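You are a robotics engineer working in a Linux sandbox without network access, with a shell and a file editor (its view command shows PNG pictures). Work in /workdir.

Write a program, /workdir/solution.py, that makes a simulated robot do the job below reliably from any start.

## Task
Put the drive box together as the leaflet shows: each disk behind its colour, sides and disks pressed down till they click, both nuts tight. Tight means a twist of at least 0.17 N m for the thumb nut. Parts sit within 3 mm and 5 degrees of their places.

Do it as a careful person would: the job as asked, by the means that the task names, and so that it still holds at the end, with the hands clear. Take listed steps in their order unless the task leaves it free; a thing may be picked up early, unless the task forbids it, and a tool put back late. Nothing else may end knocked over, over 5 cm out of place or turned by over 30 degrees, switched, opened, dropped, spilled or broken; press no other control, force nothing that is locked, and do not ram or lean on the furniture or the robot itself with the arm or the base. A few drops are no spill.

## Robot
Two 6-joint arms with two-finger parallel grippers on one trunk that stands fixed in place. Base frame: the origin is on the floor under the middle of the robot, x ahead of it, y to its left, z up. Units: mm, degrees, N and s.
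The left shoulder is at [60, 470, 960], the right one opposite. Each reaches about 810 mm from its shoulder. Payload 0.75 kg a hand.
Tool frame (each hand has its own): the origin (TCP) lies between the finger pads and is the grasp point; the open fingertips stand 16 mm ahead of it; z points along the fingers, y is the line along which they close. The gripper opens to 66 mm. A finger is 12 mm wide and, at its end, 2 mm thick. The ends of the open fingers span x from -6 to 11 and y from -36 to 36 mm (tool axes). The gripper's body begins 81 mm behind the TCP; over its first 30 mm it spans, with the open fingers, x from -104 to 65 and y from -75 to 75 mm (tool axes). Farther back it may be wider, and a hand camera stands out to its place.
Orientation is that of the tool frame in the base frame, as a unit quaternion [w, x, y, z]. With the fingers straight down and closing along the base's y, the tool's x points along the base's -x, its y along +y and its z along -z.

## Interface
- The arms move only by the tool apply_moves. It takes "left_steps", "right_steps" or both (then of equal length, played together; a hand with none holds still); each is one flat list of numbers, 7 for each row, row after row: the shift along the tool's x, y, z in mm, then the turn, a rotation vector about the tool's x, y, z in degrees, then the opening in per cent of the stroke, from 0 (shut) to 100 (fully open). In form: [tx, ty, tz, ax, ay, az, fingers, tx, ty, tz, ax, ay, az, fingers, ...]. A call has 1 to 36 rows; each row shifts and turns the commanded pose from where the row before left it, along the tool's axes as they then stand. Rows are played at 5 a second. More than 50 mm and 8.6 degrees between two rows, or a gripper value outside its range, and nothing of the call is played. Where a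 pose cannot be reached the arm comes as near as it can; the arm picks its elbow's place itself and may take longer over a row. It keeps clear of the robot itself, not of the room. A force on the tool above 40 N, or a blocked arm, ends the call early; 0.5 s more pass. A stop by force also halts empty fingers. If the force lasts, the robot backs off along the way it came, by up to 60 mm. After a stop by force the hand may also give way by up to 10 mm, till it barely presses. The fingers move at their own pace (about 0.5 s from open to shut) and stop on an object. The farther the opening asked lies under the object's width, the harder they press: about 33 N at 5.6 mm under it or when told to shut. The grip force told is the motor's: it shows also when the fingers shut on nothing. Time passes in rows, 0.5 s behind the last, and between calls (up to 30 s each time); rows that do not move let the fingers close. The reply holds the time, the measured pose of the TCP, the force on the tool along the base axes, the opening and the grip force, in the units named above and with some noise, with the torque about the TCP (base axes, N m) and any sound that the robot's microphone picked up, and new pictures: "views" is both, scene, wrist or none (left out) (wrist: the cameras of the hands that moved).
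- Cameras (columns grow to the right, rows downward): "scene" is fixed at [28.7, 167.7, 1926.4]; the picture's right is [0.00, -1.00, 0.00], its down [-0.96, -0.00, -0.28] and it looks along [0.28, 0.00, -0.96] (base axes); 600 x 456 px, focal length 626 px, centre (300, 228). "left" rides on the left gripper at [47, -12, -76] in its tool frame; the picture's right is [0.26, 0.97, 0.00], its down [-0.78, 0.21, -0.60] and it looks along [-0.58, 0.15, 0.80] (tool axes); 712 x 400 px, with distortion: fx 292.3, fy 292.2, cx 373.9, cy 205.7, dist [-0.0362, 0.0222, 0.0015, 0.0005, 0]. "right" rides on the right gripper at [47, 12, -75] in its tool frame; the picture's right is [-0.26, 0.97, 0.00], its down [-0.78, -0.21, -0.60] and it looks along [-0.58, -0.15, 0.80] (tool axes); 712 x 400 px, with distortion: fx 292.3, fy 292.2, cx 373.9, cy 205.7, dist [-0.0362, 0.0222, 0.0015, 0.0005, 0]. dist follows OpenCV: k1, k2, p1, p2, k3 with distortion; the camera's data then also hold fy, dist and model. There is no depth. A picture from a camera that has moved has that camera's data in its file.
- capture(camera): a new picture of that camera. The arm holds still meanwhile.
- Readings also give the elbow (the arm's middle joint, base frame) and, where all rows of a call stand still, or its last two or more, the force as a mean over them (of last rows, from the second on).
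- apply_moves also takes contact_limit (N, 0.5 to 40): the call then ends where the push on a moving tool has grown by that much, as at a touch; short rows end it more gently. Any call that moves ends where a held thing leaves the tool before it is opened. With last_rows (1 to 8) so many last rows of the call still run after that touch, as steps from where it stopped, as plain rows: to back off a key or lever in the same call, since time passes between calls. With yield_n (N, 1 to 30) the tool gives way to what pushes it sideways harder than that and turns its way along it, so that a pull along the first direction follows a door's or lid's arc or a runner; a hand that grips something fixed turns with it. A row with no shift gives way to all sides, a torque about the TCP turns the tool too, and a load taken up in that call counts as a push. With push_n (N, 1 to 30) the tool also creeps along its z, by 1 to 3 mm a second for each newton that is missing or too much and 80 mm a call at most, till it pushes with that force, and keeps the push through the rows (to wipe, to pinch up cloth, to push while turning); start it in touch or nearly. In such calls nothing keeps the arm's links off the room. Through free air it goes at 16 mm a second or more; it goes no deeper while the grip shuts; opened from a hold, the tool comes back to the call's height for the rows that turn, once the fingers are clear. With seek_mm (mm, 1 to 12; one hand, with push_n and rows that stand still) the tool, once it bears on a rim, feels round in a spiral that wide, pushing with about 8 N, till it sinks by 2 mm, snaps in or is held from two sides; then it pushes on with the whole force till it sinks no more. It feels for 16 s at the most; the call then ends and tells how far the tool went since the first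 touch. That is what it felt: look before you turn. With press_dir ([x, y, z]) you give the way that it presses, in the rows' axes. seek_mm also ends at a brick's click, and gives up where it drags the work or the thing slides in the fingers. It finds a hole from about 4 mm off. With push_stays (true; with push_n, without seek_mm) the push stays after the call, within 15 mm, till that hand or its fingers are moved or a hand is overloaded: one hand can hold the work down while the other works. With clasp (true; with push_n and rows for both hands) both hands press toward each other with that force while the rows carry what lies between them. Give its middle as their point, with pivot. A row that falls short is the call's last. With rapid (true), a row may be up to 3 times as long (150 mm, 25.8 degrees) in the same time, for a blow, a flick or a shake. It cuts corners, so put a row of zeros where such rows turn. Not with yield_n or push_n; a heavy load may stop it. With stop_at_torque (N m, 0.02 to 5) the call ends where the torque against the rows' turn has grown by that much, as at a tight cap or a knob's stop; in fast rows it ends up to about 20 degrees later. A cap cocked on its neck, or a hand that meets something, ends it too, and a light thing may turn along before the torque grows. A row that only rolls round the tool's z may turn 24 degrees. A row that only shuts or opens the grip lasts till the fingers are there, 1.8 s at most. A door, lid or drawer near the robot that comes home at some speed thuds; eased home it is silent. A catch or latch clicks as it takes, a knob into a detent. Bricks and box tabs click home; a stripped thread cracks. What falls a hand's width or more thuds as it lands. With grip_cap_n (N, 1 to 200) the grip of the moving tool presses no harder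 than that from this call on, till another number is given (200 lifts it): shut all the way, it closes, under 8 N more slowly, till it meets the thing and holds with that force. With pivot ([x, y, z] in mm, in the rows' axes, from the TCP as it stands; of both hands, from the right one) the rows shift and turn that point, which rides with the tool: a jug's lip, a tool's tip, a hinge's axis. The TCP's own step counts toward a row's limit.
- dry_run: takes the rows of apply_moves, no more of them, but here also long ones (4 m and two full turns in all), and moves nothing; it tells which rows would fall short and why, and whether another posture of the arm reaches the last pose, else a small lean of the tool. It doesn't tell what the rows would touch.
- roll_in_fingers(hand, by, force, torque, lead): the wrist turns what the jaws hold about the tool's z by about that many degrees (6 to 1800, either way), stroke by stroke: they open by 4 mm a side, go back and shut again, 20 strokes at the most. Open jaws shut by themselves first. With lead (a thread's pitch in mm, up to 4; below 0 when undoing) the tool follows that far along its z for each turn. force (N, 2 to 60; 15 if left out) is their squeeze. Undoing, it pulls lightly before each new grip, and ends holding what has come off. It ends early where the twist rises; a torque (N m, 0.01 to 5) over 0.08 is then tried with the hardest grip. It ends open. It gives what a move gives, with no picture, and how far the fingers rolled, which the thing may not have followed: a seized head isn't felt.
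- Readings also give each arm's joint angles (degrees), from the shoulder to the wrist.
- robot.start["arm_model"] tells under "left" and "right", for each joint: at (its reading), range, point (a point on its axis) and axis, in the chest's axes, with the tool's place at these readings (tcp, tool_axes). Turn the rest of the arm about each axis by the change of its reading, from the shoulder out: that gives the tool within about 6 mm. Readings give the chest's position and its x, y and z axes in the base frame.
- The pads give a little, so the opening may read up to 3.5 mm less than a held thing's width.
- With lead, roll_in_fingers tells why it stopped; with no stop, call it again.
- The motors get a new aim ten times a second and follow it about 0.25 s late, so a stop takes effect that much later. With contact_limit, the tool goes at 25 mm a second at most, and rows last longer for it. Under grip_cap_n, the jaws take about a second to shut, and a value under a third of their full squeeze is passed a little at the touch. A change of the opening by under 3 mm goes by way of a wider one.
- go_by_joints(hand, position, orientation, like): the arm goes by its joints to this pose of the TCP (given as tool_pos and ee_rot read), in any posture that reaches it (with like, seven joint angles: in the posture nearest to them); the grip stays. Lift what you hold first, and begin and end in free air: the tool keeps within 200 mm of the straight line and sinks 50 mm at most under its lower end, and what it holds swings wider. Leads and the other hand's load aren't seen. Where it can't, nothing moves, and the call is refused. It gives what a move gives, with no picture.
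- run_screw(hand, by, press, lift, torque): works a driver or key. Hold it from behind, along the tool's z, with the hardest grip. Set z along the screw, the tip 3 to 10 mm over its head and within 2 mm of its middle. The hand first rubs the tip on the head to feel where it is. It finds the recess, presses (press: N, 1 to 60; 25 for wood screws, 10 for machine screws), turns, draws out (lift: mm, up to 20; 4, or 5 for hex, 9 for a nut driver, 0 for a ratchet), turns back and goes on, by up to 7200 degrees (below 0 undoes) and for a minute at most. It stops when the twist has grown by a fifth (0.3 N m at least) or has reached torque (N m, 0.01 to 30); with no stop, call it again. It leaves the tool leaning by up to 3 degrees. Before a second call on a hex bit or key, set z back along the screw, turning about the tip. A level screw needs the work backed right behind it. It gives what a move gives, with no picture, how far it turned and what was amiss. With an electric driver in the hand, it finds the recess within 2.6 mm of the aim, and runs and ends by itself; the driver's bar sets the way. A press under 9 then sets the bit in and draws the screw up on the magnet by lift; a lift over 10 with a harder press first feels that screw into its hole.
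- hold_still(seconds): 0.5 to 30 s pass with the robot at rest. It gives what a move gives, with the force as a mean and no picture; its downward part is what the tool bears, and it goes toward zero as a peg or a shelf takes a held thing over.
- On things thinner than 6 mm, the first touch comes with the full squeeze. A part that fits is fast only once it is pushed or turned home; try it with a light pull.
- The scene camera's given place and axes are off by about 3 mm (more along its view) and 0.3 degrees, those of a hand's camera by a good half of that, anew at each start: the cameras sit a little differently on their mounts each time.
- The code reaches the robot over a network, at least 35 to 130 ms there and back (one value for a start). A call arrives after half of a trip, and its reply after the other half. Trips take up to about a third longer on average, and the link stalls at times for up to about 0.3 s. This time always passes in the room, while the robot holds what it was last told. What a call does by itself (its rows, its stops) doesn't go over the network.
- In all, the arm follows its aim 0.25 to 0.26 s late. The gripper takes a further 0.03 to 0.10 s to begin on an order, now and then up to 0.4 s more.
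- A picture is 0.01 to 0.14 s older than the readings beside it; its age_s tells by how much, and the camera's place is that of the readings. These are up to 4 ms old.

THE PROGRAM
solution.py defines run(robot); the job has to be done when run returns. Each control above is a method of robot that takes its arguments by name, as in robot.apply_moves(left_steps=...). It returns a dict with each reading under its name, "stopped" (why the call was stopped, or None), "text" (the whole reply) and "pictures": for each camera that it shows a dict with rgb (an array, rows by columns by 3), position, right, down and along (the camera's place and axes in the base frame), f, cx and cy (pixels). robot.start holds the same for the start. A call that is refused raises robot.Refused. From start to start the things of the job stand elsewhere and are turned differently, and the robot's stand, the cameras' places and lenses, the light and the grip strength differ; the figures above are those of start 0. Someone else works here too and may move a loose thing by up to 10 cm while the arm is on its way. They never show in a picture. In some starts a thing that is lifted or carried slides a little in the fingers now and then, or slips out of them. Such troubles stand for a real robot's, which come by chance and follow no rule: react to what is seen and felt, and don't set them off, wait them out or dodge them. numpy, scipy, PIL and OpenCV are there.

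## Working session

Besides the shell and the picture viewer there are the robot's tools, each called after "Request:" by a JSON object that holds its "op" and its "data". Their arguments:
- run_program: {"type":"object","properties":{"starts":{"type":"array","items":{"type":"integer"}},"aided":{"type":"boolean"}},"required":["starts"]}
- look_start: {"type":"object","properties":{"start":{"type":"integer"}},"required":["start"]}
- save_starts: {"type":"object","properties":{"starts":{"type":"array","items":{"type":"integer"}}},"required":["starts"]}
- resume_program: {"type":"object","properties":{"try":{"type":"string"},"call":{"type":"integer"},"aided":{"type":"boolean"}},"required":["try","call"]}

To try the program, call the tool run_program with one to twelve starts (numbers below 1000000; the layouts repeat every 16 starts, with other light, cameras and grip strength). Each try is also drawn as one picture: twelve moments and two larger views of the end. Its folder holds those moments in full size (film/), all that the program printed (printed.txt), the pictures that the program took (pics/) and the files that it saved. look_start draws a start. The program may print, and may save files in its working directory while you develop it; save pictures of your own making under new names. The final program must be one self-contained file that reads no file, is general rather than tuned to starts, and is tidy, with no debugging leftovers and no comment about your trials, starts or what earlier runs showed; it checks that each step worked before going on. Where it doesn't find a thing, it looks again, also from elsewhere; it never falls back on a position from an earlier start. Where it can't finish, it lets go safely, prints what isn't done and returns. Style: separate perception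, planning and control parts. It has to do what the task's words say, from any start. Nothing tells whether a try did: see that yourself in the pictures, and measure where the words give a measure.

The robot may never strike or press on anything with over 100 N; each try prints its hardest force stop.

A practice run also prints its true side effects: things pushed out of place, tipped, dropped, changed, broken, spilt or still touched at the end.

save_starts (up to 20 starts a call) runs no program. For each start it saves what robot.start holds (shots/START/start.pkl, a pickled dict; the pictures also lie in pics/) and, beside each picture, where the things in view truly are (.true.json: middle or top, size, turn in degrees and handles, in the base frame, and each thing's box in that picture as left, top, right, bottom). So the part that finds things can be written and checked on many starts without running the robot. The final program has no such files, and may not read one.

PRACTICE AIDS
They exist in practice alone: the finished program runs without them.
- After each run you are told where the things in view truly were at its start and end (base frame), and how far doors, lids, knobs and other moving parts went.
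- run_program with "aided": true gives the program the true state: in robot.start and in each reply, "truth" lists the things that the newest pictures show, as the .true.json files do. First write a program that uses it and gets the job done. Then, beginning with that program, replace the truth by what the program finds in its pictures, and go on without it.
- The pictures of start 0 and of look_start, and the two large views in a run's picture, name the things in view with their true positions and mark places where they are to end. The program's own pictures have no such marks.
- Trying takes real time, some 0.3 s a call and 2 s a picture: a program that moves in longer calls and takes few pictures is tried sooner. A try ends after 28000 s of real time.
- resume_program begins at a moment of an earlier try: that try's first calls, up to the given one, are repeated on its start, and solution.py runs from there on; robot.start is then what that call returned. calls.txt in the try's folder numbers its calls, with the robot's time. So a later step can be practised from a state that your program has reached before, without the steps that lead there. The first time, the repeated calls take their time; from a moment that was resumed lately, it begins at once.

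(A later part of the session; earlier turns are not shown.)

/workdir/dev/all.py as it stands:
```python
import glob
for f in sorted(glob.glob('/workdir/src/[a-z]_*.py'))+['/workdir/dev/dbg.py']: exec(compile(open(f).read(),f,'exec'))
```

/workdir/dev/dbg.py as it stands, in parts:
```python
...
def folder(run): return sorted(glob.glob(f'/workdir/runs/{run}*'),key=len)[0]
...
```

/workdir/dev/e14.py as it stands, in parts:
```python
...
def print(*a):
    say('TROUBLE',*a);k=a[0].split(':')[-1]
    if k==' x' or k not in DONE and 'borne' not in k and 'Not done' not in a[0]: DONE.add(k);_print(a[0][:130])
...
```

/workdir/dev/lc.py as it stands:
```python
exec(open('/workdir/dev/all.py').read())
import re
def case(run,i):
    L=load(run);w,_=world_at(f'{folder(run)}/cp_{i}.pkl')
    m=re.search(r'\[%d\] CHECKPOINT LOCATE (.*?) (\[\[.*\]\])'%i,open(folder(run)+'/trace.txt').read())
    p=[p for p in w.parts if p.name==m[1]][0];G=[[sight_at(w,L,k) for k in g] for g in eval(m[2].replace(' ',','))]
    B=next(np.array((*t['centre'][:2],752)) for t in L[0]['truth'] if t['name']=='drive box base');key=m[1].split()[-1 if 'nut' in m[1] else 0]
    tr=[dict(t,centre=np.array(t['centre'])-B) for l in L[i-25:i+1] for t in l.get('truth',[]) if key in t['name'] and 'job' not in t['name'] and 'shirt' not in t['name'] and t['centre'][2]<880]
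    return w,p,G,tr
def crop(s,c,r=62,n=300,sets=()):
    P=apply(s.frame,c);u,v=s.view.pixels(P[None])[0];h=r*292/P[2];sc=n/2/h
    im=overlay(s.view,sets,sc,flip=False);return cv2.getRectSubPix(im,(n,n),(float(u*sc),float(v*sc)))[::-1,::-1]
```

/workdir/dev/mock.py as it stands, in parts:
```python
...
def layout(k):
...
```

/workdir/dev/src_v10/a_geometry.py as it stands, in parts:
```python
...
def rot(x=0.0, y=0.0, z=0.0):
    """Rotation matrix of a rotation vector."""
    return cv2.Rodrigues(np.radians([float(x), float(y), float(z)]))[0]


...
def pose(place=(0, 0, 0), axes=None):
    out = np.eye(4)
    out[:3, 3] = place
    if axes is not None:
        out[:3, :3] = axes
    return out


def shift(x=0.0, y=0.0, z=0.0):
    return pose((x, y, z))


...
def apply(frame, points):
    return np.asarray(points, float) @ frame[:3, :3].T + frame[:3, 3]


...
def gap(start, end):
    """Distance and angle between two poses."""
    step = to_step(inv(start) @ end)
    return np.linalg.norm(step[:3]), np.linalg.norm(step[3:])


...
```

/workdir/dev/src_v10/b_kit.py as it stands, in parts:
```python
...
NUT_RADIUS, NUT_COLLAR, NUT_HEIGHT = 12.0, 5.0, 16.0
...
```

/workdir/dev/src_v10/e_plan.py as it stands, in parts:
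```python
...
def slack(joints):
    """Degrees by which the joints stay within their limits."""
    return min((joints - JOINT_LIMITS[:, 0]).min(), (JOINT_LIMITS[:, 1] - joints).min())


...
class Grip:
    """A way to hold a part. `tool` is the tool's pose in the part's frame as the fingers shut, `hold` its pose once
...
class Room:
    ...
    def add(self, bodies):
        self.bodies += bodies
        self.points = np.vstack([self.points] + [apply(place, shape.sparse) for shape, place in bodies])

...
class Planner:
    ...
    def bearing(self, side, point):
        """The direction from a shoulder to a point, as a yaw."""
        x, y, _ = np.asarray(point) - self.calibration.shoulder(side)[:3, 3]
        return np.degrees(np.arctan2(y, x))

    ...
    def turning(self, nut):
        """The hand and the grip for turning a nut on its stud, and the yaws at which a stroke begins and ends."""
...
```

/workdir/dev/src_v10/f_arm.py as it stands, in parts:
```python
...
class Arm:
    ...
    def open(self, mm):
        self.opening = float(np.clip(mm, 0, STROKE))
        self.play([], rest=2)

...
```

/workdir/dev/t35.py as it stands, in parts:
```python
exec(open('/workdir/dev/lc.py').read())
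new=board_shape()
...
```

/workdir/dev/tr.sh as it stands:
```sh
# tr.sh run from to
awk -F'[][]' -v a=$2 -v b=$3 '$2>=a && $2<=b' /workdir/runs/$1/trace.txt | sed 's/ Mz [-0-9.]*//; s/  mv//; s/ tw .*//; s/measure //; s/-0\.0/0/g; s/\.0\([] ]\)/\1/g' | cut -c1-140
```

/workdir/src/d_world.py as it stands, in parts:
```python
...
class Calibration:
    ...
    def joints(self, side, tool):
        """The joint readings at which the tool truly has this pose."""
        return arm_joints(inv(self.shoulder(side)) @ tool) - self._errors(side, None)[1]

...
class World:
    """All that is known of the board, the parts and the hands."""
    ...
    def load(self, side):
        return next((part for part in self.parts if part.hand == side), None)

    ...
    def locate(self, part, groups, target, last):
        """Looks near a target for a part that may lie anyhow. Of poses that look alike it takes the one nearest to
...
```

```bash
cd /workdir; cat > dev/t45.py <<'E'
exec(open('/workdir/dev/lc.py').read())
cases=[]
for f in sorted(glob.glob('/workdir/runs/042_*/trace.txt')+glob.glob('/workdir/runs/037_*/trace.txt')+glob.glob('/workdir/runs/036_*/trace.txt')):
    seen=set()
    for m in re.finditer(r'\[(\d+)\] CHECKPOINT LOCATE (.*?) \[\[',open(f).read()):
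        if m[2] not in seen: cases.append((f.split('/')[-2],int(m[1])));seen.add(m[2])
print(len(cases),flush=True)
_s=World.slide
for run,i in cases:
    try:
        w,p,G,tr=case(run,i)
    except Exception as e: print(run,i,repr(e)[:60]);continue
    if not tr: continue
    moved=[]
    def s(part,sights):
        a=part.pose;_s(w,part,sights);moved.append(round(gap(a,part.pose)[0]))
    w.slide=s
    c=tr[-1]['centre']*(1,1,0);t=time.time();ok=w.locate(p,G,c,p.rack if p.rack is not None else p.seat)
    err=lambda P:min(round(np.linalg.norm(apply(P,(p.shape.low*(1,1,0)+p.shape.high)/2)-t['centre'])) for t in tr[-3:])
    print(run,i,p.name,ok,[(round(float(r[0]),2),err(r[1]),m) for r,m in zip(w.rated,moved)],round(time.time()-t),flush=True)
E
nohup python3 dev/t45.py > /tmp/t45.txt 2>&1 &
sh dev/tr.sh 046_start725 384 402; echo; sh dev/tr.sh 046_start711 772 790
```

```text
[384] r tip [-113.7 -125.8 220.4] w 66 F [-4 -4 -1]
[385] see right 0.75 [0.1 0.1 -0.1]
[385] blue disk r 385 0.98 52 step [0.1 0 0 0 -0.1 0] off [0.2 -0.1 0.1 0.1 -0.1 0] ([-0.1 0.1 0.1] 0)
[385] CHECKPOINT blue disk in 637.8 [525.88 129.52 751.52   0.53]
[386] r tip [-107.8 -170.3 87.2] w 66 F [1 0 3]
[388] see right 0.82 [-0.6 -0.1 0.2]
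[388] controller r 388 0.72 145 step [0 0.1 -1.7 1 -0.2 0] off [-40 -117.5 -23.7 4 -0.2 0] ([0.2 0 2.1] 4)
[389] r tip [-86.2 -170.3 78.4] w 16.4 F [-2 -5 3]
[390] r tip [-59.5 -169.4 70] w 16.4 F [-4 -6 3]
[391] r tip [-60.1 -171.1 68.6] w 16.4 F [-1 1 -2]
[392] r tip [-60.5 -171.2 68.2] w 0.9 F [1 0 0]
[393] STOPPED stopped in row 8 (right hand): the force on the tool passed its limit at 40 N (the readings are from after the stop); the comm
[393] r [-42.4 -120.2 -23.5 3.7 1.1 -0.4] w 1.2 F [2 2 0]
[393] TROUBLE controller try 1: the right arm was stopped: stopped in row 8 (right hand): the force on the tool passed its limit at 40 N (th
[394] l tip [1.9 -26.3 154.6] w 66 F [1 -1 0]
[395] l tip [2.7 -25.5 201.3] w 66 F [-12 10 -3]
[396] r [-42.8 -119.6 -23.1 3.7 1 -0.4] w 1.2 F [1 2 -1]
[397] STOPPED stopped in row 4 (right hand): the force on the tool passed its limit at 40 N (the readings are from after the stop); the comm
[397] r [-45.3 -122.1 -23.4 2.6 2.2 -0.2] w 1.6 F [4 2 0]
[398] r [-42.2 -120.3 147.9 1.6 1 0] w 0.9 F [1 1 -5]
[399] r [-191.8 -96.7 198.7 -22.8 25.1 82.5] w 0.9 F [0 2 -3]
[400] r [-193.1 -98.5 164.8 -22.7 24.5 82.4] w 0.9 F [3 4 2]
[401] NOTE anchor [-0.4 0 0.7 1.1 -0.5 -1.4]
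[402] l tip [-180.3 -65.2 294.2] w 66 F [8 -6 4]

[772] l tip [0 -100.3 133.7] w 21.3 F [10 -14 4]
[773] l tip [0.2 -100.5 133.7] w 21.3 F [10 -16 3]
[774] l tip [0.2 -100.6 133.6] w 21.3 F [10 -13 4]
[775] l tip [0.2 -100.7 133.6] w 21.3 F [9 -13 4]
[776] l tip [0.1 -100.8 133.5] w 21.3 F [10 -13 4]
[777] l tip [0.2 -101 133.5] w 21.3 F [8 -11 4]
[778] l tip [0.1 -101.1 133.6] w 21.3 F [9 -13 3]
[779] l tip [0 -101 133.5] w 21.3 F [9 -13 3]
[780] l tip [0.1 -101.2 133.4] w 21.3 F [6 -8 9]
[781] REACH
[781] l tip [0.2 -101 133.5] w 38.5 F [1 -2 1]
[781] TROUBLE right nut try 1: the left arm was stopped: out of reach
[782] l tip [0.3 -101.7 133.5] w 42.3 F [4 -4 0]
[783] l tip [-3.1 -98.1 168.6] w 42.3 F [0 0 -4]
[784] r tip [-168 -597.6 263.1] w 66.1 F [0 0 0]
[785] l tip [-51.3 -63.3 207] w 66.1 F [7 -8 0]
[786] NOTE anchor [0.1 -0.1 -2.4 -0.1 2.5 0.2]
[787] see left 0.61 [-0.6 1.1 0]
[787] right nut l 787 0.94 48 step [-0.1 0.4 0.7 -0.1 -0.3 0] off [-0.1 0.4 0.7 -0.1 -0.3 0] ([-1 -0.4 -1.3] 0)
[788] l tip [1.3 -101.3 159.4] w 38.1 F [-5 7 1]
[790] l tip [2.5 -101.2 134.4] w 38.1 F [1 0 3]
```

```bash
cd /workdir; grep -H "passed its limit" runs/*/printed.txt | sed 's/: the .* arm was stopped: stopped in row/ /; s/: the force.*//; s#runs/##; s#/printed.txt:# #' | awk '{$1=$1};1' | tail -40 | tr '\n' ';'; echo; cat dev/t40.py; grep -n "def controller_shape" -A12 src/b_kit.py; grep -n "def board_shape" -B12 -A16 src/b_kit.py
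```

```text
004_start11 STOP stopped in row 5 (right hand);004_start11 STOP stopped in row 8 (left hand);025_start320 <run_path>.Trouble 15 (left hand);026_start507 blue disk, try 1 1 (right hand);026_start507 blue disk, try 4 4 (right hand);034_start11 108 the right arm was stopped: stopped in row 3 (right hand);036_start562 filter, try 1 9 (right hand);036_start571 filter, try 1 8 (right hand);044_start711 right nut, try 1 7 (left hand);045_start708 right nut, try 1 8 (left hand);046_start725 controller, try 1 8 (right hand);
exec(open('dev/mock.py').read())
for k in (0,1,2,5,8,9,11,13):
    c=layout(k);W=c.world;o=[]
    for i,p in enumerate(W.parts):
        if p.pose is None: p.put(LOOSE[p.name],p.doubt)
        if p.kind=='nut': s=p.seat[:3,3];p.seat=pose(s,rot(z=c.planner.bearing(c.planner.nearer_hand(s),s)))
        f=c.planner.first_grip(p)
        if f:
            s,g=f;e=lambda T:round(W.calibration.joints(s,T)[2]);P=c.planner.taking(s,p,g)
            o.append(f"{p.name[:4]} {s[0]}{g.pitch} {e(P@g.tool)},{e(shift(z=50)@P@g.tool)}>{e(shift(z=p.rim)@p.seat@g.tool)}")
        p.put(p.seat,p.doubt)
    print(k,W.calibration.state[:2],' | '.join(o))
107:def controller_shape():
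108-    plugs = [block((s * 7.7, s * 24), (-9.1, -1), (87.3, CARD_HEIGHT), 'shiny') for s in (-1, 1)]
109-    return Shape([block(35, 1, (0, CARD_HEIGHT), 'purple'), *plugs])
110-
111-
112-def filter_shape():
113-    return Shape([block(34.85, 3.1, (0, CARD_HEIGHT), 'teal'), block(28, 3.15, (7.5, 92.3), 'mesh')])
114-
115-
116-def fan_shape():
117-    return Shape([block(34.85, 7.5, (0, CARD_HEIGHT), 'fan')])
118-
119-
53-
54-
55-def ground_height(place):
56-    x, y, _ = place[:3, 3]
57-    return 0 if BOARD_XS[0] < x < BOARD_XS[1] and abs(y) < BOARD_HALF_Y else TABLE_Z
58-
59-
60-def grounded(shape, place):
61-    """This pose, raised or lowered till the shape just touches the ground."""
62-    return shift(z=ground_height(place) - apply(place, shape.corners)[:, 2].min()) @ place
63-
64-
65:def board_shape():
66-    racks = [(80, y, 7.85, 21.75) for y in DISK_RACKS]
67-    racks += [(-40, y, half, CARD_RACK) for y, half in ((-166, 4.1), (-226, 6.1), (-286, 10.6))]
68-    solids = [wall for x, y, half, height in racks
69-              for wall in trough(x, y, (38.1, half), (35.6, half - 2.5), (0, height), 'holder')]
70-    solids += [wall for y in (153.15, 202.15) for wall in trough(-5, y, (93.6, 6.8), (91.1, 4.3), (0, 31.9), 'holder')]
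71-    solids += [block(around(-120, 22), around(y, 5), (0, 8), 'holder') for y in (-30, 30)]
72-    solids += [drum(x, y, 2, (0, height), 'steel', 4, traced=False)
73-               for x, y, height in ((-140, -45, 12), (-100, 45, 12), (-130, -175, 7), (-130, -245, 7))]
74-    return Shape(GROUND + solids)
75-
76-
77-def base_shape():
78-    solids = [block(51.15, 111.4, (0, BASE_TOP), 'base')]
79-    for s in (-1, 1):
80-        solids += trough(s * RAIL_X, 0, (4.9, 93.4), (1.8, 91.4), (BASE_TOP, 21.8), 'black')
81-        solids += [drum(0, s * POST_Y, 4, (BASE_TOP, POST_TOP), 'steel'),
```

```bash
cd /workdir; python3 dev/t40.py | sed 's/| disk[^|]*//g'; sed -n 1,140p src/e_plan.py
```

```text
0 [420. 225.] back l0 121,119>99 | rear l0 116,112>88 | fron l0 118,114>104 | cont l0 66,62>78 | filt l10 60,55>105 | fan r40 97,95>11 | lid l0 118,117>92 | left l0 87,86>104 | righ l0 63,62>72
1 [420. 125.] back l0 102,100>80 | rear l0 107,103>69 | fron l0 112,108>86 | cont l20 41,33>71 | filt r40 107,105>11 | fan r60 125,125>61 | lid l0 97,96>72 | left l0 50,48>92 | righ l20 54,53>72
2 [470. 125.] back l0 93,92>67 | rear l0 96,92>51 | fron l0 101,97>74 | cont l40 48,44>78 | filt r40 101,99>11 | fan r70 121,122>58 | lid l0 91,90>57 | left l8 49,47>88 | righ l28 52,52>71
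5 [520. 125.] back l0 83,82>48 | rear l10 92,89>38 | fron l0 88,84>59 | cont r70 90,91>27 | filt r65 102,103>11 | fan r50 111,111>26 | lid l0 87,86>31 | left l12 48,46>79 | righ l36 48,48>69
8 [520. 175.] back l0 94,92>62 | rear l0 88,84>43 | fron l0 91,87>71 | cont l25 45,38>66 | filt r40 81,79>11 | fan r70 105,106>11 | lid l0 90,89>52 | left l0 46,44>71 | righ l24 52,51>65
9 [470. 175.] back l0 104,102>78 | rear l0 101,97>65 | fron l0 104,101>85 | cont l15 48,42>68 | filt l35 44,39>107 | fan r60 110,110>11 | lid l0 112,111>70 | left l0 61,59>86 | righ l12 48,46>62
11 [370. 125.] back l0 109,107>91 | rear l0 117,113>82 | fron l0 123,119>96 | cont l15 48,42>76 | filt l35 34,26>115 | fan r40 125,122>53 | lid l0 144,142>83 | left l0 50,48>102 | righ l20 48,47>82
13 [470. 225.] back l0 112,111>87 | rear l0 105,101>74 | fron l0 107,103>93 | cont l0 52,46>64 | filt l15 51,46>98 | fan r45 94,93>11 | lid l0 105,103>79 | left l0 84,83>92 | righ l0 52,50>57


# =====================================================================================================
# Planning: grips, viewpoints and free ways
# =====================================================================================================

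JOINT_LIMITS = np.array([(-120, 120), (-70, 66), (26, 165), (-168, 168), (18, 121), (-168, 168)])
EASY_ELBOW = 48
SIGHT_LINE = {'left': np.array([-0.36, 0.12, 0.925]), 'right': np.array([-0.36, -0.12, 0.925])}
PAD = np.array([3.4, 0, 10])
FINGERTIP, TIP_HALF_WIDTH = np.array([3.4, 0, 16]), 4.9
WIDE_GAP, NARROW_GAP, EMPTY = 14.0, 4.0, 0.4
LIFT, HOVER, LARGEST_DROP = 50.0, 14.0, 12
LEAST_HAND_GAP, GOOD_HAND_GAP, HANDOVER_COST = 9.0, 16.0, 75
FREE_SPOTS = [(-135, y, 0) for y in (-60, -100, -140, -180, 0, 100)] + [(0, 280, 0), (-50, 280, 0)]
STAND_OFF = shift(z=-50)
ASIDE = {'left': shift(-22, 0, -45) @ turn(y=20), 'right': shift(12, 0, -55)}  # before and after a handover
KEEP_OUT = Shape([  # the ground, the room behind and right of the board, where other things stand, and the wall
    *GROUND,
    Solid([(x, y, z) for y in (-600, 260) for x, z in ((150, 0), (285, 270), (450, 270), (450, 0))], 'table'),
    Solid([(x, y, z) for y in (-700, -385) for x, z in ((95, 0), (135, 120), (450, 120), (450, 0))], 'table'),
    block((-250, 450), (515, 700), (0, 700), 'table')])


class Trouble(Exception):
    """A step did not work."""


def slack(joints):
    """Degrees by which the joints stay within their limits."""
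    return min((joints - JOINT_LIMITS[:, 0]).min(), (JOINT_LIMITS[:, 1] - joints).min())


def looking(side, target, distance, yaw=0.0, pitch=0.0, roll=0.0):
    """Tool pose from which the hand's camera sees the target between the open fingers."""
    return aimed(target, yaw, pitch, roll) @ pose(-CAMERA_MOUNT[side][:3, 3] - distance * SIGHT_LINE[side])


def sweep(start, end):
    """A bound on how far any point of the hand moves between two joint poses."""
    return np.abs(end - start) @ (9, 9, 7, 3, 5, 2)


def raised(joints, mm):
    """The posture with the tool higher by so much; where that is out of reach, the tool also swings ahead."""
    tool, across = shift(z=mm) @ arm_chain(joints)[2], rot(z=joints[0])[:, 1]
    for swing in range(60):
        higher = arm_joints(pose(tool[:3, 3], rot(*-swing * across) @ tool[:3, :3]))
        if slack(higher) > 0 and np.abs(higher - joints).max() < 90:
            return higher
    return joints


def ways_up(joints):
    by_shoulder = [np.clip(joints + np.array([0, -1, 0, 0, 0.7, 0]) * degrees, *JOINT_LIMITS.T) for degrees in (12, 25)]
    return [raised(joints, mm) for mm in (40, 80, 120, 170)] + by_shoulder


def parked(side):
    return arm_joints(aimed((250, 60 if side == 'left' else 0, 70)))


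class Grip:
    """A way to hold a part. `tool` is the tool's pose in the part's frame as the fingers shut, `hold` its pose once
    the part hangs in them, `width` their opening as they meet the part and `room` how much wider they come."""
    lift, doubt = LIFT, spread((0.5, 0.3, 0.5), (1, 0.5, 0.7))

    def __init__(self, pad, width, yaw=0.0, pitch=0.0, cost=0.0, room=WIDE_GAP):
        self.tool = self.hold = aimed(pad, yaw, pitch) @ pose(-PAD)
        self.pad, self.width, self.room, self.pitch, self.cost = pad, width, room, pitch, cost + abs(pitch)

    def holds(self, opening):
        """Whether shut fingers with this opening have the part."""
        return max(self.width - 4.5, EMPTY) < opening < self.width + 2


class RimGrip(Grip):
    """A grip on an edge of a flat part. The fingers may meet it askew; they then turn it straight as it is lifted."""
    lift, doubt = 90.0, spread((4, 0.7, 4), (4, 5, 3))

    def __init__(self, edge, thickness, pitch, skew, bite, cost):
        width = (thickness + bite * np.sin(np.radians(abs(skew)))) / np.cos(np.radians(skew))
        super().__init__(edge[:3, 3], width, cost=cost + abs(pitch) / 2 + 4 * abs(skew) - 25 * bite, room=bite - 3)
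        inward, to_tool = edge @ aimed((0, 0, 0), 0, pitch), shift(z=bite) @ pose(-FINGERTIP)
        askew = shift(y=-np.sign(skew) * thickness / 2) @ turn(x=skew) @ shift(y=np.sign(skew) * width / 2)
        self.tool, self.hold = inward @ askew @ to_tool, inward @ to_tool

    def holds(self, opening):
        return EMPTY < opening < self.width + 5


def top_grips(part):
    """The grips from above by which a part can be taken and put in, the best first."""
    pitches = range(-10, 66, 5)
    _, half, top = part.shape.high
    if part.kind == 'backplane':
        grips = [Grip((-2, -6, 9.5 + pitch / 15), 8, 0, pitch) for pitch in (0, 10, 20)]
    elif part.kind == 'panel':
        grips = [Grip((part.top[0], y, top - 13), 7.2, -90, pitch, cost=y) for y in (15, 41) for pitch in pitches]
    elif part.kind == 'lid':
        grips = [Grip((0, 0, 11.5 + pitch / 15), 15, -90, pitch) for pitch in range(0, 31, 5)]
    elif part.kind == 'nut':
        grips = [Grip((0, 0, 8.6 + pitch / 15 - pitch ** 2 / 1500), 2 * NUT_RADIUS, 0, pitch)
                 for pitch in range(0, 41, 4)]
    elif part.name == 'controller':
        grips = [Grip((x, -4, top - 5), 10, 0, pitch, cost=x) for x in (-17, 17) for pitch in pitches]
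    else:
        grips = [Grip((x, 0, top - 9), 2 * half, 0, pitch, cost=abs(x)) for x in (0, 12, -12, -24) for pitch in pitches]
    return sorted(grips, key=lambda grip: grip.cost)


def edge_grips(part):
    """Grips on the near edge of a disk or card, which leave its top free for the other hand."""
    _, half, top = part.shape.high
    return [Grip((x, 0, top - below), 2 * half, 0, pitch) for pitch in range(30, 96, 5)
            for x, below in ((-26, 28), (-24, 12), (-26, 45)) if part.slotted]


def rim_places(part, shares=(-0.8, -0.4, 0, 0.4, 0.8)):
    """Places all round the rim of a flat part, so far from the middle of each edge: a frame with z pointing outward
    and y across the part, the part's thickness there, the way to its far edge, and a cost."""
    plate = (part.shape if part.kind == 'disk' else part.shape.solids[0]).corners
    size = np.ptp(plate, axis=0)
    thin, *wide = np.eye(3)[np.argsort(size)]
    under_pad = np.array(list(itertools.product((-5, 0, 5), np.arange(-20, 20, 0.25), (-14, -5))))
    for outward, across, share in itertools.product((*wide, *-np.array(wide)), (thin, -thin), shares):
        along = np.cross(across, outward)
        edge = pose(plate.min(0) + size / 2 * (1 + outward + share * along), np.c_[along, across, outward])
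        inside = under_pad[part.shape.distances(apply(edge, under_pad)) < 0, 1]
        yield edge @ shift(y=(inside.min() + inside.max()) / 2), np.ptp(inside), abs(size @ outward), 30 * abs(share)


def odd_grips(side, part, pitches=(0, -40, 40), skews=(0,), bites=(14,)):
    """Grips from all sides, for a part that has fallen. On a nut, the two hands' fingers stand crosswise."""
    if part.kind != 'nut':
        return [RimGrip(edge, thickness, *way, cost) for edge, thickness, _, cost in rim_places(part)
                for way in itertools.product(pitches, skews, bites)]
    return [Grip((0, 0, 6 if abs(pitch) > 125 else 10.3), 2 * NUT_RADIUS, yaw, pitch, -abs(pitch), room=8)
            for pitch in range(-165, 181, 15) for yaw in ((0, 180) if side == 'left' else (90, -90))]
```

```bash
cd /workdir; cat > /tmp/q.py <<'E'
exec(open('/workdir/dev/all.py').read())
L=load('046_start711')
print(L[781]['text'][:900])
for i in (760,770,779,780,781,782,783,785,786): print(i,L[i].get('left_joint angles'),L[i].get('aim'))
E
python3 /tmp/q.py; cat /tmp/t45.txt
```

```text
time_s: 1436.5
left_tool_pos: [465.1, 20.5, 902.9]
left_ee_rot: [0.216, 0.062, 0.974, -0.031]
left_contact_force: [1.1, -1.6, 0.9]
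left_mean force: [1.03, -2.06, 0.19]
left_moment: [-0.02, 0.05, 0.07]
left_width: 38.5
left_grip_force: 0.2
left_joint angles: [53.3, 42.0, 0.0, 59.5, -18.8, 60.5, 52.7]
left_elbow: [206.1, 274.1, 1143.2]
left hand out of reach, approached as far as the arm can: row 1 (row 1: the arm can't take that pose from this posture; short by 0.0 mm and 3.0 degrees)
right_tool_pos: [307.3, -470.8, 1030.2]
right_ee_rot: [-0.001, 0.002, 1.0, -0.001]
right_contact_force: [0.0, -0.3, 0.5]
right_mean force: [0.01, 0.19, -0.14]
right_moment: [0.03, 0.0, -0.01]
right_width: 66.1
right_grip_force: 0.1
right_joint angles: [-0.1, -20.8, 0.0, 116.8, -0.1, 84.0, 0.1]
right_elbow: [9.0, -469.9, 1262.0]
left joints allow a turn about the tool's z of: [220.0, -120.0]
chest position: [
760 None None
770 [55.5, 52.8, 0.0, 39.0, -23.6, 80.8, 79.1] [-55.61  51.57  38.98  23.69  81.06 -78.26]
779 [53.5, 42.4, 0.0, 58.7, -19.3, 61.6, 55.5] [-53.58  41.36  58.47  19.08  62.16 -53.54]
780 [53.3, 42.1, 0.0, 59.3, -18.7, 60.7, 52.8] [-53.25  41.48  59.85  18.22  60.54 -50.27]
781 [53.3, 42.0, 0.0, 59.5, -18.8, 60.5, 52.7] None
782 [53.3, 42.0, 0.0, 59.5, -18.8, 60.3, 52.7] [-53.3   40.65  58.98  18.99  60.4  -52.74]
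783 [53.3, 39.6, 0.0, 56.9, -17.8, 65.4, 51.0] [-53.3   38.09  52.1   17.48  68.12 -49.7 ]
785 [49.4, 23.8, 0.0, 75.4, -1.1, 59.9, 3.4] [-49.05  22.11  72.3    0.83  62.16  -3.1 ]
786 [49.2, 23.7, 0.0, 72.9, -1.0, 62.5, 3.1] None
54
036_start560 338 controller True [(1.04, 1, 0), (0.17, 126, 0), (0.35, 112, 0)] 42
036_start560 536 filter True [(1.08, 0, 0), (0.35, 83, 0), (-0.46, 63, 0)] 49
036_start560 645 fan True [(0.98, 1, 0), (0.54, 127, 0), (0.04, 96, 0)] 33
036_start561 347 blue disk True [(0.94, 0, 0), (0.23, 62, 0), (-0.11, 90, 0)] 45
036_start561 469 controller True [(0.95, 0, 0), (0.38, 112, 0), (0.33, 72, 0)] 36
```

```bash
cd /workdir; grep -n "CHECKPOINT" runs/046_start722/trace.txt | tail -3 | cut -c1-120; n=$(grep "CHECKPOINT right nut" runs/046_start722/trace.txt | sed 's/\[\([0-9]*\)\].*/\1/'); sh dev/tr.sh 046_start722 $n $((n+60)) | grep -v "see " | cut -c1-100
```

```text
586:[530] CHECKPOINT lid in 938.8 [469.08 123.02 751.73  -0.07]
703:[648] CHECKPOINT left nut in 1229.2 [468.48 123.2  751.64  -0.03]
879:[837] CHECKPOINT right nut in 1587.7 [463.76 120.45 751.63  -2.51]
[837] right nut l 837 0 730 step [0 0 0 0 0 0] off [0 0 0 0 0 0] ([-0.5 -0.1 -0.5] 0)
[837] CHECKPOINT right nut in 1587.7 [463.76 120.45 751.63  -2.51]
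[838] l tip [1.2 -101.4 158.9] w 38.2 F [-8 7 0]
[840] l tip [0.8 -100.5 132.3] w 38.2 F [0 0 4]
[841] l tip [0.9 -100.7 131.8] w 38.2 F [4 -4 1]
[843] right nut l 843 0.92 86 step [0.4 0.5 0.1 0 0 0] off [0.4 0.5 0.1 0 0 0] ([-1.2 -0.1 -0.7] 0)
[844] l tip [1.2 -100.6 132] w 22.3 F [-1 1 0]
[845] l tip [1.2 -100.6 132] w 22.3 F [-6 7 0]
[846] l tip [1.3 -100.6 132] w 22.3 F [-6 6 0]
[847] l tip [1.3 -100.5 132] w 22.3 F [-10 10 0]
[848] l tip [1.3 -100.8 132.3] w 22.3 F [-12 11 0]
[849] l tip [1.4 -100.9 132.2] w 22.3 F [-13 14 1]
[850] l tip [1.9 -100.9 132.4] w 22.3 F [-16 16 0]
[851] l tip [2.1 -100.9 132.4] w 22.3 F [-16 15 0]
[852] l tip [2.3 -100.9 132.5] w 22.3 F [-16 15 1]
[853] l tip [2.8 -101 132.4] w 22.3 F [-14 12 0]
[854] l tip [3.7 -101.2 132.6] w 22.3 F [-17 17 0]
[855] l tip [4.9 -101.3 133] w 22.3 F [-18 16 0]
[856] l tip [5.6 -101.5 133.1] w 22.3 F [-16 13 0]
[857] l tip [6.3 -101.4 133.3] w 22.3 F [-15 12 2]
[858] l tip [7.7 -101.5 133.6] w 22.3 F [-18 16 0]
[859] l tip [9.7 -101.8 133.9] w 22.3 F [-18 17 1]
[860] l tip [10.2 -101.8 134] w 22.3 F [-18 15 0]
[861] l tip [11.1 -102.1 134.2] w 22.3 F [-19 17 1]
[862] l tip [12.1 -102.2 134.4] w 22.3 F [-18 15 1]
[863] l tip [9.8 -102.4 133.8] w 22 F [-5 5 -1]
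[864] l tip [4.7 -102.4 132] w 38.2 F [1 0 0]
[865] l tip [1.2 -101.9 130.3] w 38.2 F [10 -10 -1]
[866] l tip [1.4 -102.4 166.8] w 38.2 F [1 -1 -4]
[868] l tip [-110.4 59.9 186.1] w 65.9 F [6 -6 -1]
[871] l tip [-85.1 -14.3 215.2] w 65.9 F [-6 8 -3]
[873] dbg TypeError("'NoneType' object is not subscriptable")
[873] dbg TypeError("'NoneType' object is not subscriptable")
[874] l tip [0.5 -102.6 159.2] w 38.2 F [-7 7 0]
[876] l tip [1.2 -101 133.2] w 38.2 F [1 -1 4]
[877] l tip [0.6 -100.5 132.8] w 38.2 F [-3 4 -1]
[879] right nut l 879 0.9 80 step [-0.1 0.2 0 0 0 0] off [-0.1 0.2 0 0 0 0] ([0.4 -0.2 -0.5] 0)
[880] l tip [1.6 -101.6 135] w 22 F [-3 3 1]
[881] l tip [1.6 -101.6 135] w 22 F [-7 7 1]
[882] l tip [1.6 -101.6 135] w 22 F [-4 3 1]
[883] l tip [1.7 -101.7 135] w 22 F [-5 4 1]
[884] l tip [1.7 -101.7 135] w 22 F [-10 9 0]
[885] l tip [1.8 -101.8 135] w 22 F [-13 11 1]
[886] l tip [1.8 -101.8 135] w 22 F [-13 12 0]
[887] l tip [2.1 -101.9 135] w 22 F [-16 14 0]
[888] l tip [2.8 -102 135.2] w 22 F [-16 16 2]
[889] l tip [3.3 -102 135.4] w 22 F [-14 13 2]
[890] l tip [3.7 -102.1 135.5] w 22 F [-18 15 1]
[891] l tip [4.5 -102.2 135.6] w 22 F [-18 15 3]
[892] l tip [5.5 -102.5 135.9] w 22 F [-16 14 2]
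[893] l tip [6.4 -102.3 136] w 22 F [-17 14 2]
[894] l tip [7.4 -102.4 136.2] w 22 F [-15 13 1]
[895] l tip [7.5 -102.5 136.2] w 22 F [-17 13 2]
[896] l tip [8.8 -102.8 136.5] w 22 F [-16 12 2]
[897] l tip [8.9 -102.8 136.5] w 22 F [-16 14 1]
```

View /workdir/runs/046_start722/film.png

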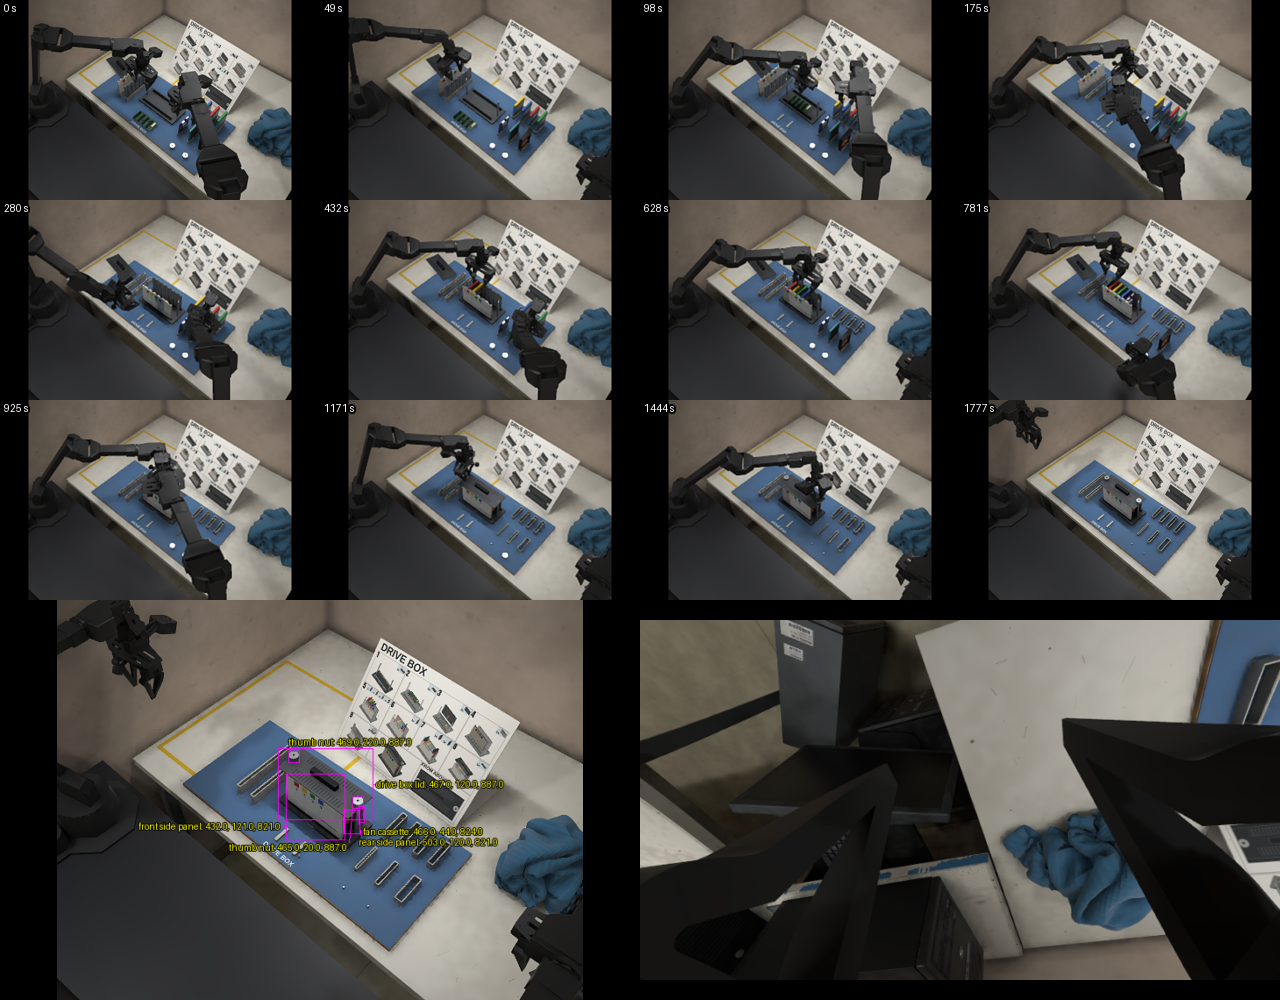

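```bash
cd /workdir; for r in runs/046_* runs/045_*; do echo -n "$r: "; grep "CHECKPOINT \(lid\|left nut\|right nut\)" $r/trace.txt | sed 's/.*\[\(.*\)\]/\1/' | awk 'NR==1{x=$1;y=$2;a=$4} NR>1{printf "(%.1f %.1f %.1f) ",$1-x,$2-y,$4-a}'; echo; done; grep -n "def turning" -A28 src/e_plan.py
```

```text
runs/046_start405: (-0.4 0.1 -0.1) (-3.9 -2.9 0.1) 
runs/046_start708: (-0.7 -0.2 0.1) (-5.2 -2.1 -1.9) 
runs/046_start711: (-0.5 0.1 0.1) (-3.4 -0.9 0.6) 
runs/046_start713: (0.0 0.8 0.1) (-1.2 -0.1 -0.6) 
runs/046_start715: (-0.3 -0.4 0.1) (-0.2 -0.3 0.1) 
runs/046_start717: (-0.1 0.6 0.2) (-0.1 0.6 0.1) 
runs/046_start720: 
runs/046_start721: (0.1 -0.6 0.0) (-0.3 -0.4 -0.4) 
runs/046_start722: (-0.6 0.2 0.0) (-5.3 -2.6 -2.4) 
runs/046_start725: (0.0 0.3 -0.0) (-3.4 -2.1 -0.8) 
runs/046_start728: (0.0 1.0 0.1) (-4.6 -1.8 -1.7) 
runs/045_start701: (-0.5 0.9 0.2) (-0.5 0.6 0.0) 
runs/045_start708: (-0.4 0.3 0.1) (-6.2 0.6 -2.1) 
runs/045_start711: (0.3 0.2 0.1) (-2.3 -0.2 -0.2) 
468:    def turning(self, nut):
469-        """The hand and the grip for turning a nut on its stud, and the yaws at which a stroke begins and ends."""
470-        side = self.nearer_hand(nut.seat[:3, 3])
471-        middle = self.bearing(side, nut.seat[:3, 3])
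472-
473-        def stroke(grip):
474-            def easy(yaw):
475-                tool = pose(nut.seat[:3, 3], rot(z=yaw)) @ shift(z=nut.rim / 2) @ grip.tool
476-                return slack(self.calibration.joints(side, tool)) > 6
477-
478-            return [[middle, *itertools.takewhile(easy, middle + sense * np.arange(0, 141, 5))][-1]
479-                    for sense in (1, -1)]
480-
481-        grips = [Grip((-2.6 * (pitch == 0), 0, 10.5), 2 * NUT_RADIUS, 0, pitch) for pitch in range(0, 41, 4)]
482-        grip = max(grips, key=lambda grip: np.ptp(stroke(grip)) - 1.5 * grip.pitch)
483-        return side, grip, *stroke(grip)
484-
485-    def meeting(self, part, grip):
486-        """A pose of a held part at which the other hand can take it by this grip, or None."""
487-        holds = {part.hand: inv(part.pose), OTHER[part.hand]: grip.tool}
488-        tools = [(side, tool) for side, hold in holds.items() for tool in (hold, aside(side, hold, holds[OTHER[side]]))]
489-        rooms = {side: Room(self.world, side, alone=True) for side in SIDES}
490-
491-        def ease(place):
492-            return min(slack(self.calibration.joints(side, place @ tool)) for side, tool in tools)
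493-
494-        def clear(place):
495-            return all(rooms[side].clearance(self.calibration.joints(side, place @ tool), STROKE) > 20
496-                       for side, tool in tools)
```

```bash
cd /workdir; cat > dev/t46.py <<'E'
exec(open('/workdir/dev/all.py').read())
import re
for run in sys.argv[1:]:
    L=load(run);T=open(folder(run)+'/trace.txt').read()
    a,b=[int(re.search(r'\[(\d+)\] CHECKPOINT %s in'%n,T)[1]) for n in ('left nut','right nut')]
    B=next(np.array(t['centre'][:2]) for t in L[0]['truth'] if t['name']=='drive box base')
    print(run);prev=None
    for i in range(a,b):
        l=L[i]
        n=[np.array(t['centre'])-(*B+(0,-100),887) for t in l.get('truth',[]) if 'nut' in t['name'] and abs(t['centre'][1]-B[1]+100)<15 and 880<t['centre'][2]<900]
        if l.get('call')=='capture' and n: print('\n ',i,n[0].astype(int),end=' ')
        if l.get('call')=='apply_moves' and l.get('side')=='left' and l['left_width']<25 and l['left_tool_pos'][2]<915 and abs(l['left_tool_pos'][1]-B[1]+100)<15:
            print('%d,%d,%d@%d'%(*np.round(l['left_contact_force']),l['q'][2]),end=' ')
    print()
E
python3 dev/t46.py 046_start722 046_start728 046_start715 | cut -c1-420
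```

```text
046_start722
0,-1,2@70 7,-9,-1@71 1,-1,0@71 1,-1,-1@71 2,-1,-1@71 1,-3,-1@71 2,-1,-1@71 1,-1,0@71 -2,2,8@72 -2,1,11@72 
  686 [0 0 5] -10,14,-1@32 -10,10,9@33 
  694 [-1  0  5] -2,2,2@33 -10,8,6@33 
  700 [-2  0  5] 3,-3,1@33 -14,12,6@34 
  708 [-4 -1  4] -2,4,0@33 -14,12,8@33 
  715 [-6 -1  4] 10,-14,1@34 -16,14,10@31 
  724 [-5 -1  4] -11,13,1@34 -15,13,8@34 
  730 [-7 -1  3] 9,-14,4@36 -18,15,8@32 
  739 [-7 -1  3] -9,14,-1@35 -16,14,8@33 
  745 [-7 -1  3] 8,-11,2@35 -8,8,8@34 
  754 [-7 -2  2] 9,-12,3@34 -16,14,9@34 
  761 [-7 -2  2] 1,-2,-1@33 -16,14,6@34 
  770 [-8 -2  2] 4,-7,0@37 -14,13,6@35 
  780 [-8 -2  2] -3,4,0@37 -14,13,5@36 
  788 [-9 -2  1] -7,12,-2@36 -15,13,8@35 
  796 [-9 -2  1] 0,-1,0@36 -16,13,6@35 
  805 [-9 -2  1] 0,1,0@36 -16,14,8@35 
  812 [-9 -2  0] -1,1,0@37 1,-4,11@56 6,-9,8@57 -1,-1,11@59 0,-2,12@58 2,-4,12@59 2,-3,13@59 2,-4,12@60 1,-3,13@60 -8,6,9@60 
  832 [-9 -2  0] 
  835 [-9 -2  0] 
046_start728
12,-10,0@58 4,-3,0@58 -2,4,-2@58 2,-3,3@59 0,0,-1@58 -5,5,-2@58 -1,0,7@59 2,-2,11@59 
  715 [0 0 5] 10,-12,1@32 -11,8,5@32 
  722 [0 0 5] -13,14,1@30 -14,10,5@32 
  730 [0 0 5] -10,11,0@33 -14,10,6@32 
  736 [-1  0  4] 10,-11,0@33 -14,10,6@32 
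  744 [-1  0  4] 8,-10,7@33 -16,11,6@31 
  750 [-3 -1  4] -8,9,1@34 -18,12,10@31 
  758 [-3 -1  3] -3,4,0@33 -16,11,9@32 
  765 [-3 -1  3] 7,-7,0@33 -17,13,11@32 
  775 [-5 -1  3] 4,-3,0@34 -18,14,8@33 
  783 [-6 -1  2] -11,12,1@35 -17,12,8@33 
  789 [-6 -2  2] -12,14,0@35 -17,12,8@33 
  795 [-6 -2  2] -9,13,-1@35 -18,12,8@34 
  802 [-6 -2  2] 11,-11,5@36 -17,13,10@33 
  809 [-6 -2  1] 4,-4,6@35 -15,10,8@34 
  815 [-6 -2  1] -10,10,0@35 -14,9,10@32 
  821 [-6 -2  1] -11,13,0@34 -18,12,9@32 
  827 [-7 -2  0] 2,-3,1@36 -1,0,11@59 0,-2,12@60 -6,4,10@60 2,-4,12@60 -8,6,8@60 -8,6,6@60 -1,0,11@60 -8,6,7@60 -12,9,5@60 
  848 [-8 -3  0] 
  851 [-8 -3  0] 
046_start715
0,-1,3@84 0,0,11@84 
  627 [0 0 5] -6,7,0@56 4,-4,4@56 
  636 [0 0 5] 9,-11,0@56 5,-7,6@56 
  645 [0 0 4] -6,8,0@56 1,-2,8@56 
  654 [0 0 3] 5,-6,1@56 -2,3,2@56 
  661 [0 0 3] 0,0,0@56 1,-1,5@56 
  670 [0 0 2] 7,-10,2@56 1,-2,3@56 
  677 [0 0 2] 3,-5,-1@57 0,1,9@56 
  685 [0 0 1] 9,-10,0@57 4,-6,13@57 
  692 [0 0 0] -6,8,-1@57 -2,3,4@57 -4,5,3@57 -5,8,2@57 -5,7,3@57 -6,6,2@56 -2,1,5@56 -1,1,5@56 -6,6,3@56 3,-5,9@56 
  712 [0 0 0] 
  715 [0 0 0] 
```

```bash
cd /workdir; grep -l "restore(" dev/e*.py; cat dev/e19.py | head -30; cat > dev/t47.py <<'E'
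exec(open('dev/mock.py').read())
for k in (0,1,2,5,8,9,11,13):
    c=layout(k);W=c.world;P=c.planner;nut=W.parts[-1]
    side='left';middle=P.bearing(side,nut.seat[:3,3]);o=[]
    for least in (32,40,46):
        def stroke(grip):
            def easy(yaw):
                q=P.calibration.joints(side,pose(nut.seat[:3, 3], rot(z=yaw)) @ shift(z=nut.rim / 2) @ grip.tool)
                return slack(q)>6 and q[2]>least
            return [[middle, *itertools.takewhile(easy, middle + sense * np.arange(0, 141, 5))][-1] for sense in (1, -1)]
        o.append(' '.join(str(round(np.ptp(stroke(Grip((0,0,10.5),2*NUT_RADIUS,0,p))))) for p in range(0,41,8)))
    s,g,a,b=P.turning(nut)
    print(k,' | '.join(o),'now',g.pitch,round(a-b),round(P.calibration.joints(side,pose(nut.seat[:3, 3], rot(z=middle))@Grip((0,0,10.5),1,0,0).tool)[2]))
E
python3 dev/t47.py; cat /tmp/t45.txt | tail -n +7
```

```text
dev/e10.py
dev/e19.py
dev/e8.py
dev/e9.py

_loc=World.locate;FIT=[None]
def loc(w,p,groups,*a):
    checkpoint(FIT[0],f'LOCATE {p.name} {[[s.view.call for s in g] for g in groups]}');World.measure=_meas;n=len(FITS)
    r=_loc(w,p,groups,*a);World.measure=_m;del FITS[n:]
    say('LOCATED',[(round(float(s),2),apply(P,p.shape.middle).round().tolist(),round(tilt(P))) for s,P,_ in sorted(w.rated,key=lambda r:-r[0])[:3]]);return r
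World.locate=loc
_take=Fitter.take;QUIET=[1]
def where(p): return apply(p.pose,p.shape.middle).round().astype(int).tolist(),round(tilt(p.pose))
def take(c,p,side,grip):
    say('TAKE')
    if not QUIET[0]: print(' take',len(LOG),side[0],type(grip).__name__,round(grip.cost),*where(p))
    _take(c,p,side,grip)
Fitter.take=take
_shove=Fitter.shove
def shove(c,p): print(' shove',len(LOG),*where(p));_shove(c,p)
Fitter.shove=shove

_fol=Arm.follow
def fol(a,path,*x,**k):
    _fol(a,path,*x,**k)
    if a.opening==40 and not x:
        F=a.link.reply[a.side+'_contact_force'];a.link.picture(a.side)
        print('ARC',apply(a.tool,FINGERTIP).round(),a.width,np.round(F),[(t['centre'],t['tilt']) for t in a.link.reply['truth'] if 'green' in t['name']])
Arm.follow=fol
def tip_over(arm,shove,pivot):
    print("PIVOT",pivot.round(),apply(arm.tool,shove.tip).round(),shove.attitude[:3,2].round(2),shove.yaw);_to(arm,shove,pivot)
_to=Fitter.tip_over;Fitter.tip_over=staticmethod(tip_over)
def run(robot):
    LOG.append(dict(robot.start))
0 280 280 280 280 270 0 | 280 280 280 280 260 0 | 280 280 280 270 240 0 now 0 280 73
1 280 200 190 180 180 0 | 0 160 170 170 170 0 | 0 120 150 150 160 0 now 0 280 35
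2 0 0 120 130 140 150 | 0 0 90 120 130 140 | 0 0 70 110 120 130 now 20 130 11
5 0 0 0 80 110 120 | 0 0 0 60 90 110 | 0 0 0 40 80 100 now 32 110 11
8 0 0 110 130 140 150 | 0 0 90 120 130 140 | 0 0 60 110 120 130 now 20 130 11
9 280 210 190 180 180 0 | 0 170 170 170 170 0 | 0 130 150 160 160 0 now 0 280 38
11 280 280 260 230 210 0 | 280 280 230 210 200 0 | 280 260 210 200 190 0 now 0 280 54
13 280 280 280 240 220 0 | 280 280 250 220 210 0 | 280 280 230 210 200 0 now 0 280 58
036_start561 570 filter True [(1.12, 1, 0), (-0.51, 140, 0), (0.31, 114, 0)] 31
036_start561 678 fan True [(0.93, 1, 0), (0.31, 129, 0), (-0.44, 136, 0)] 33
036_start562 380 controller True [(1.06, 1, 0), (0.44, 96, 0), (0.52, 124, 0)] 35
036_start562 609 lid True [(1.03, 1, 0), (-0.54, 73, 0), (0.15, 127, 0)] 33
036_start565 318 green disk False [(0.31, 164, 0), (-0.04, 63, 0), (0.48, 129, 0)] 40
```

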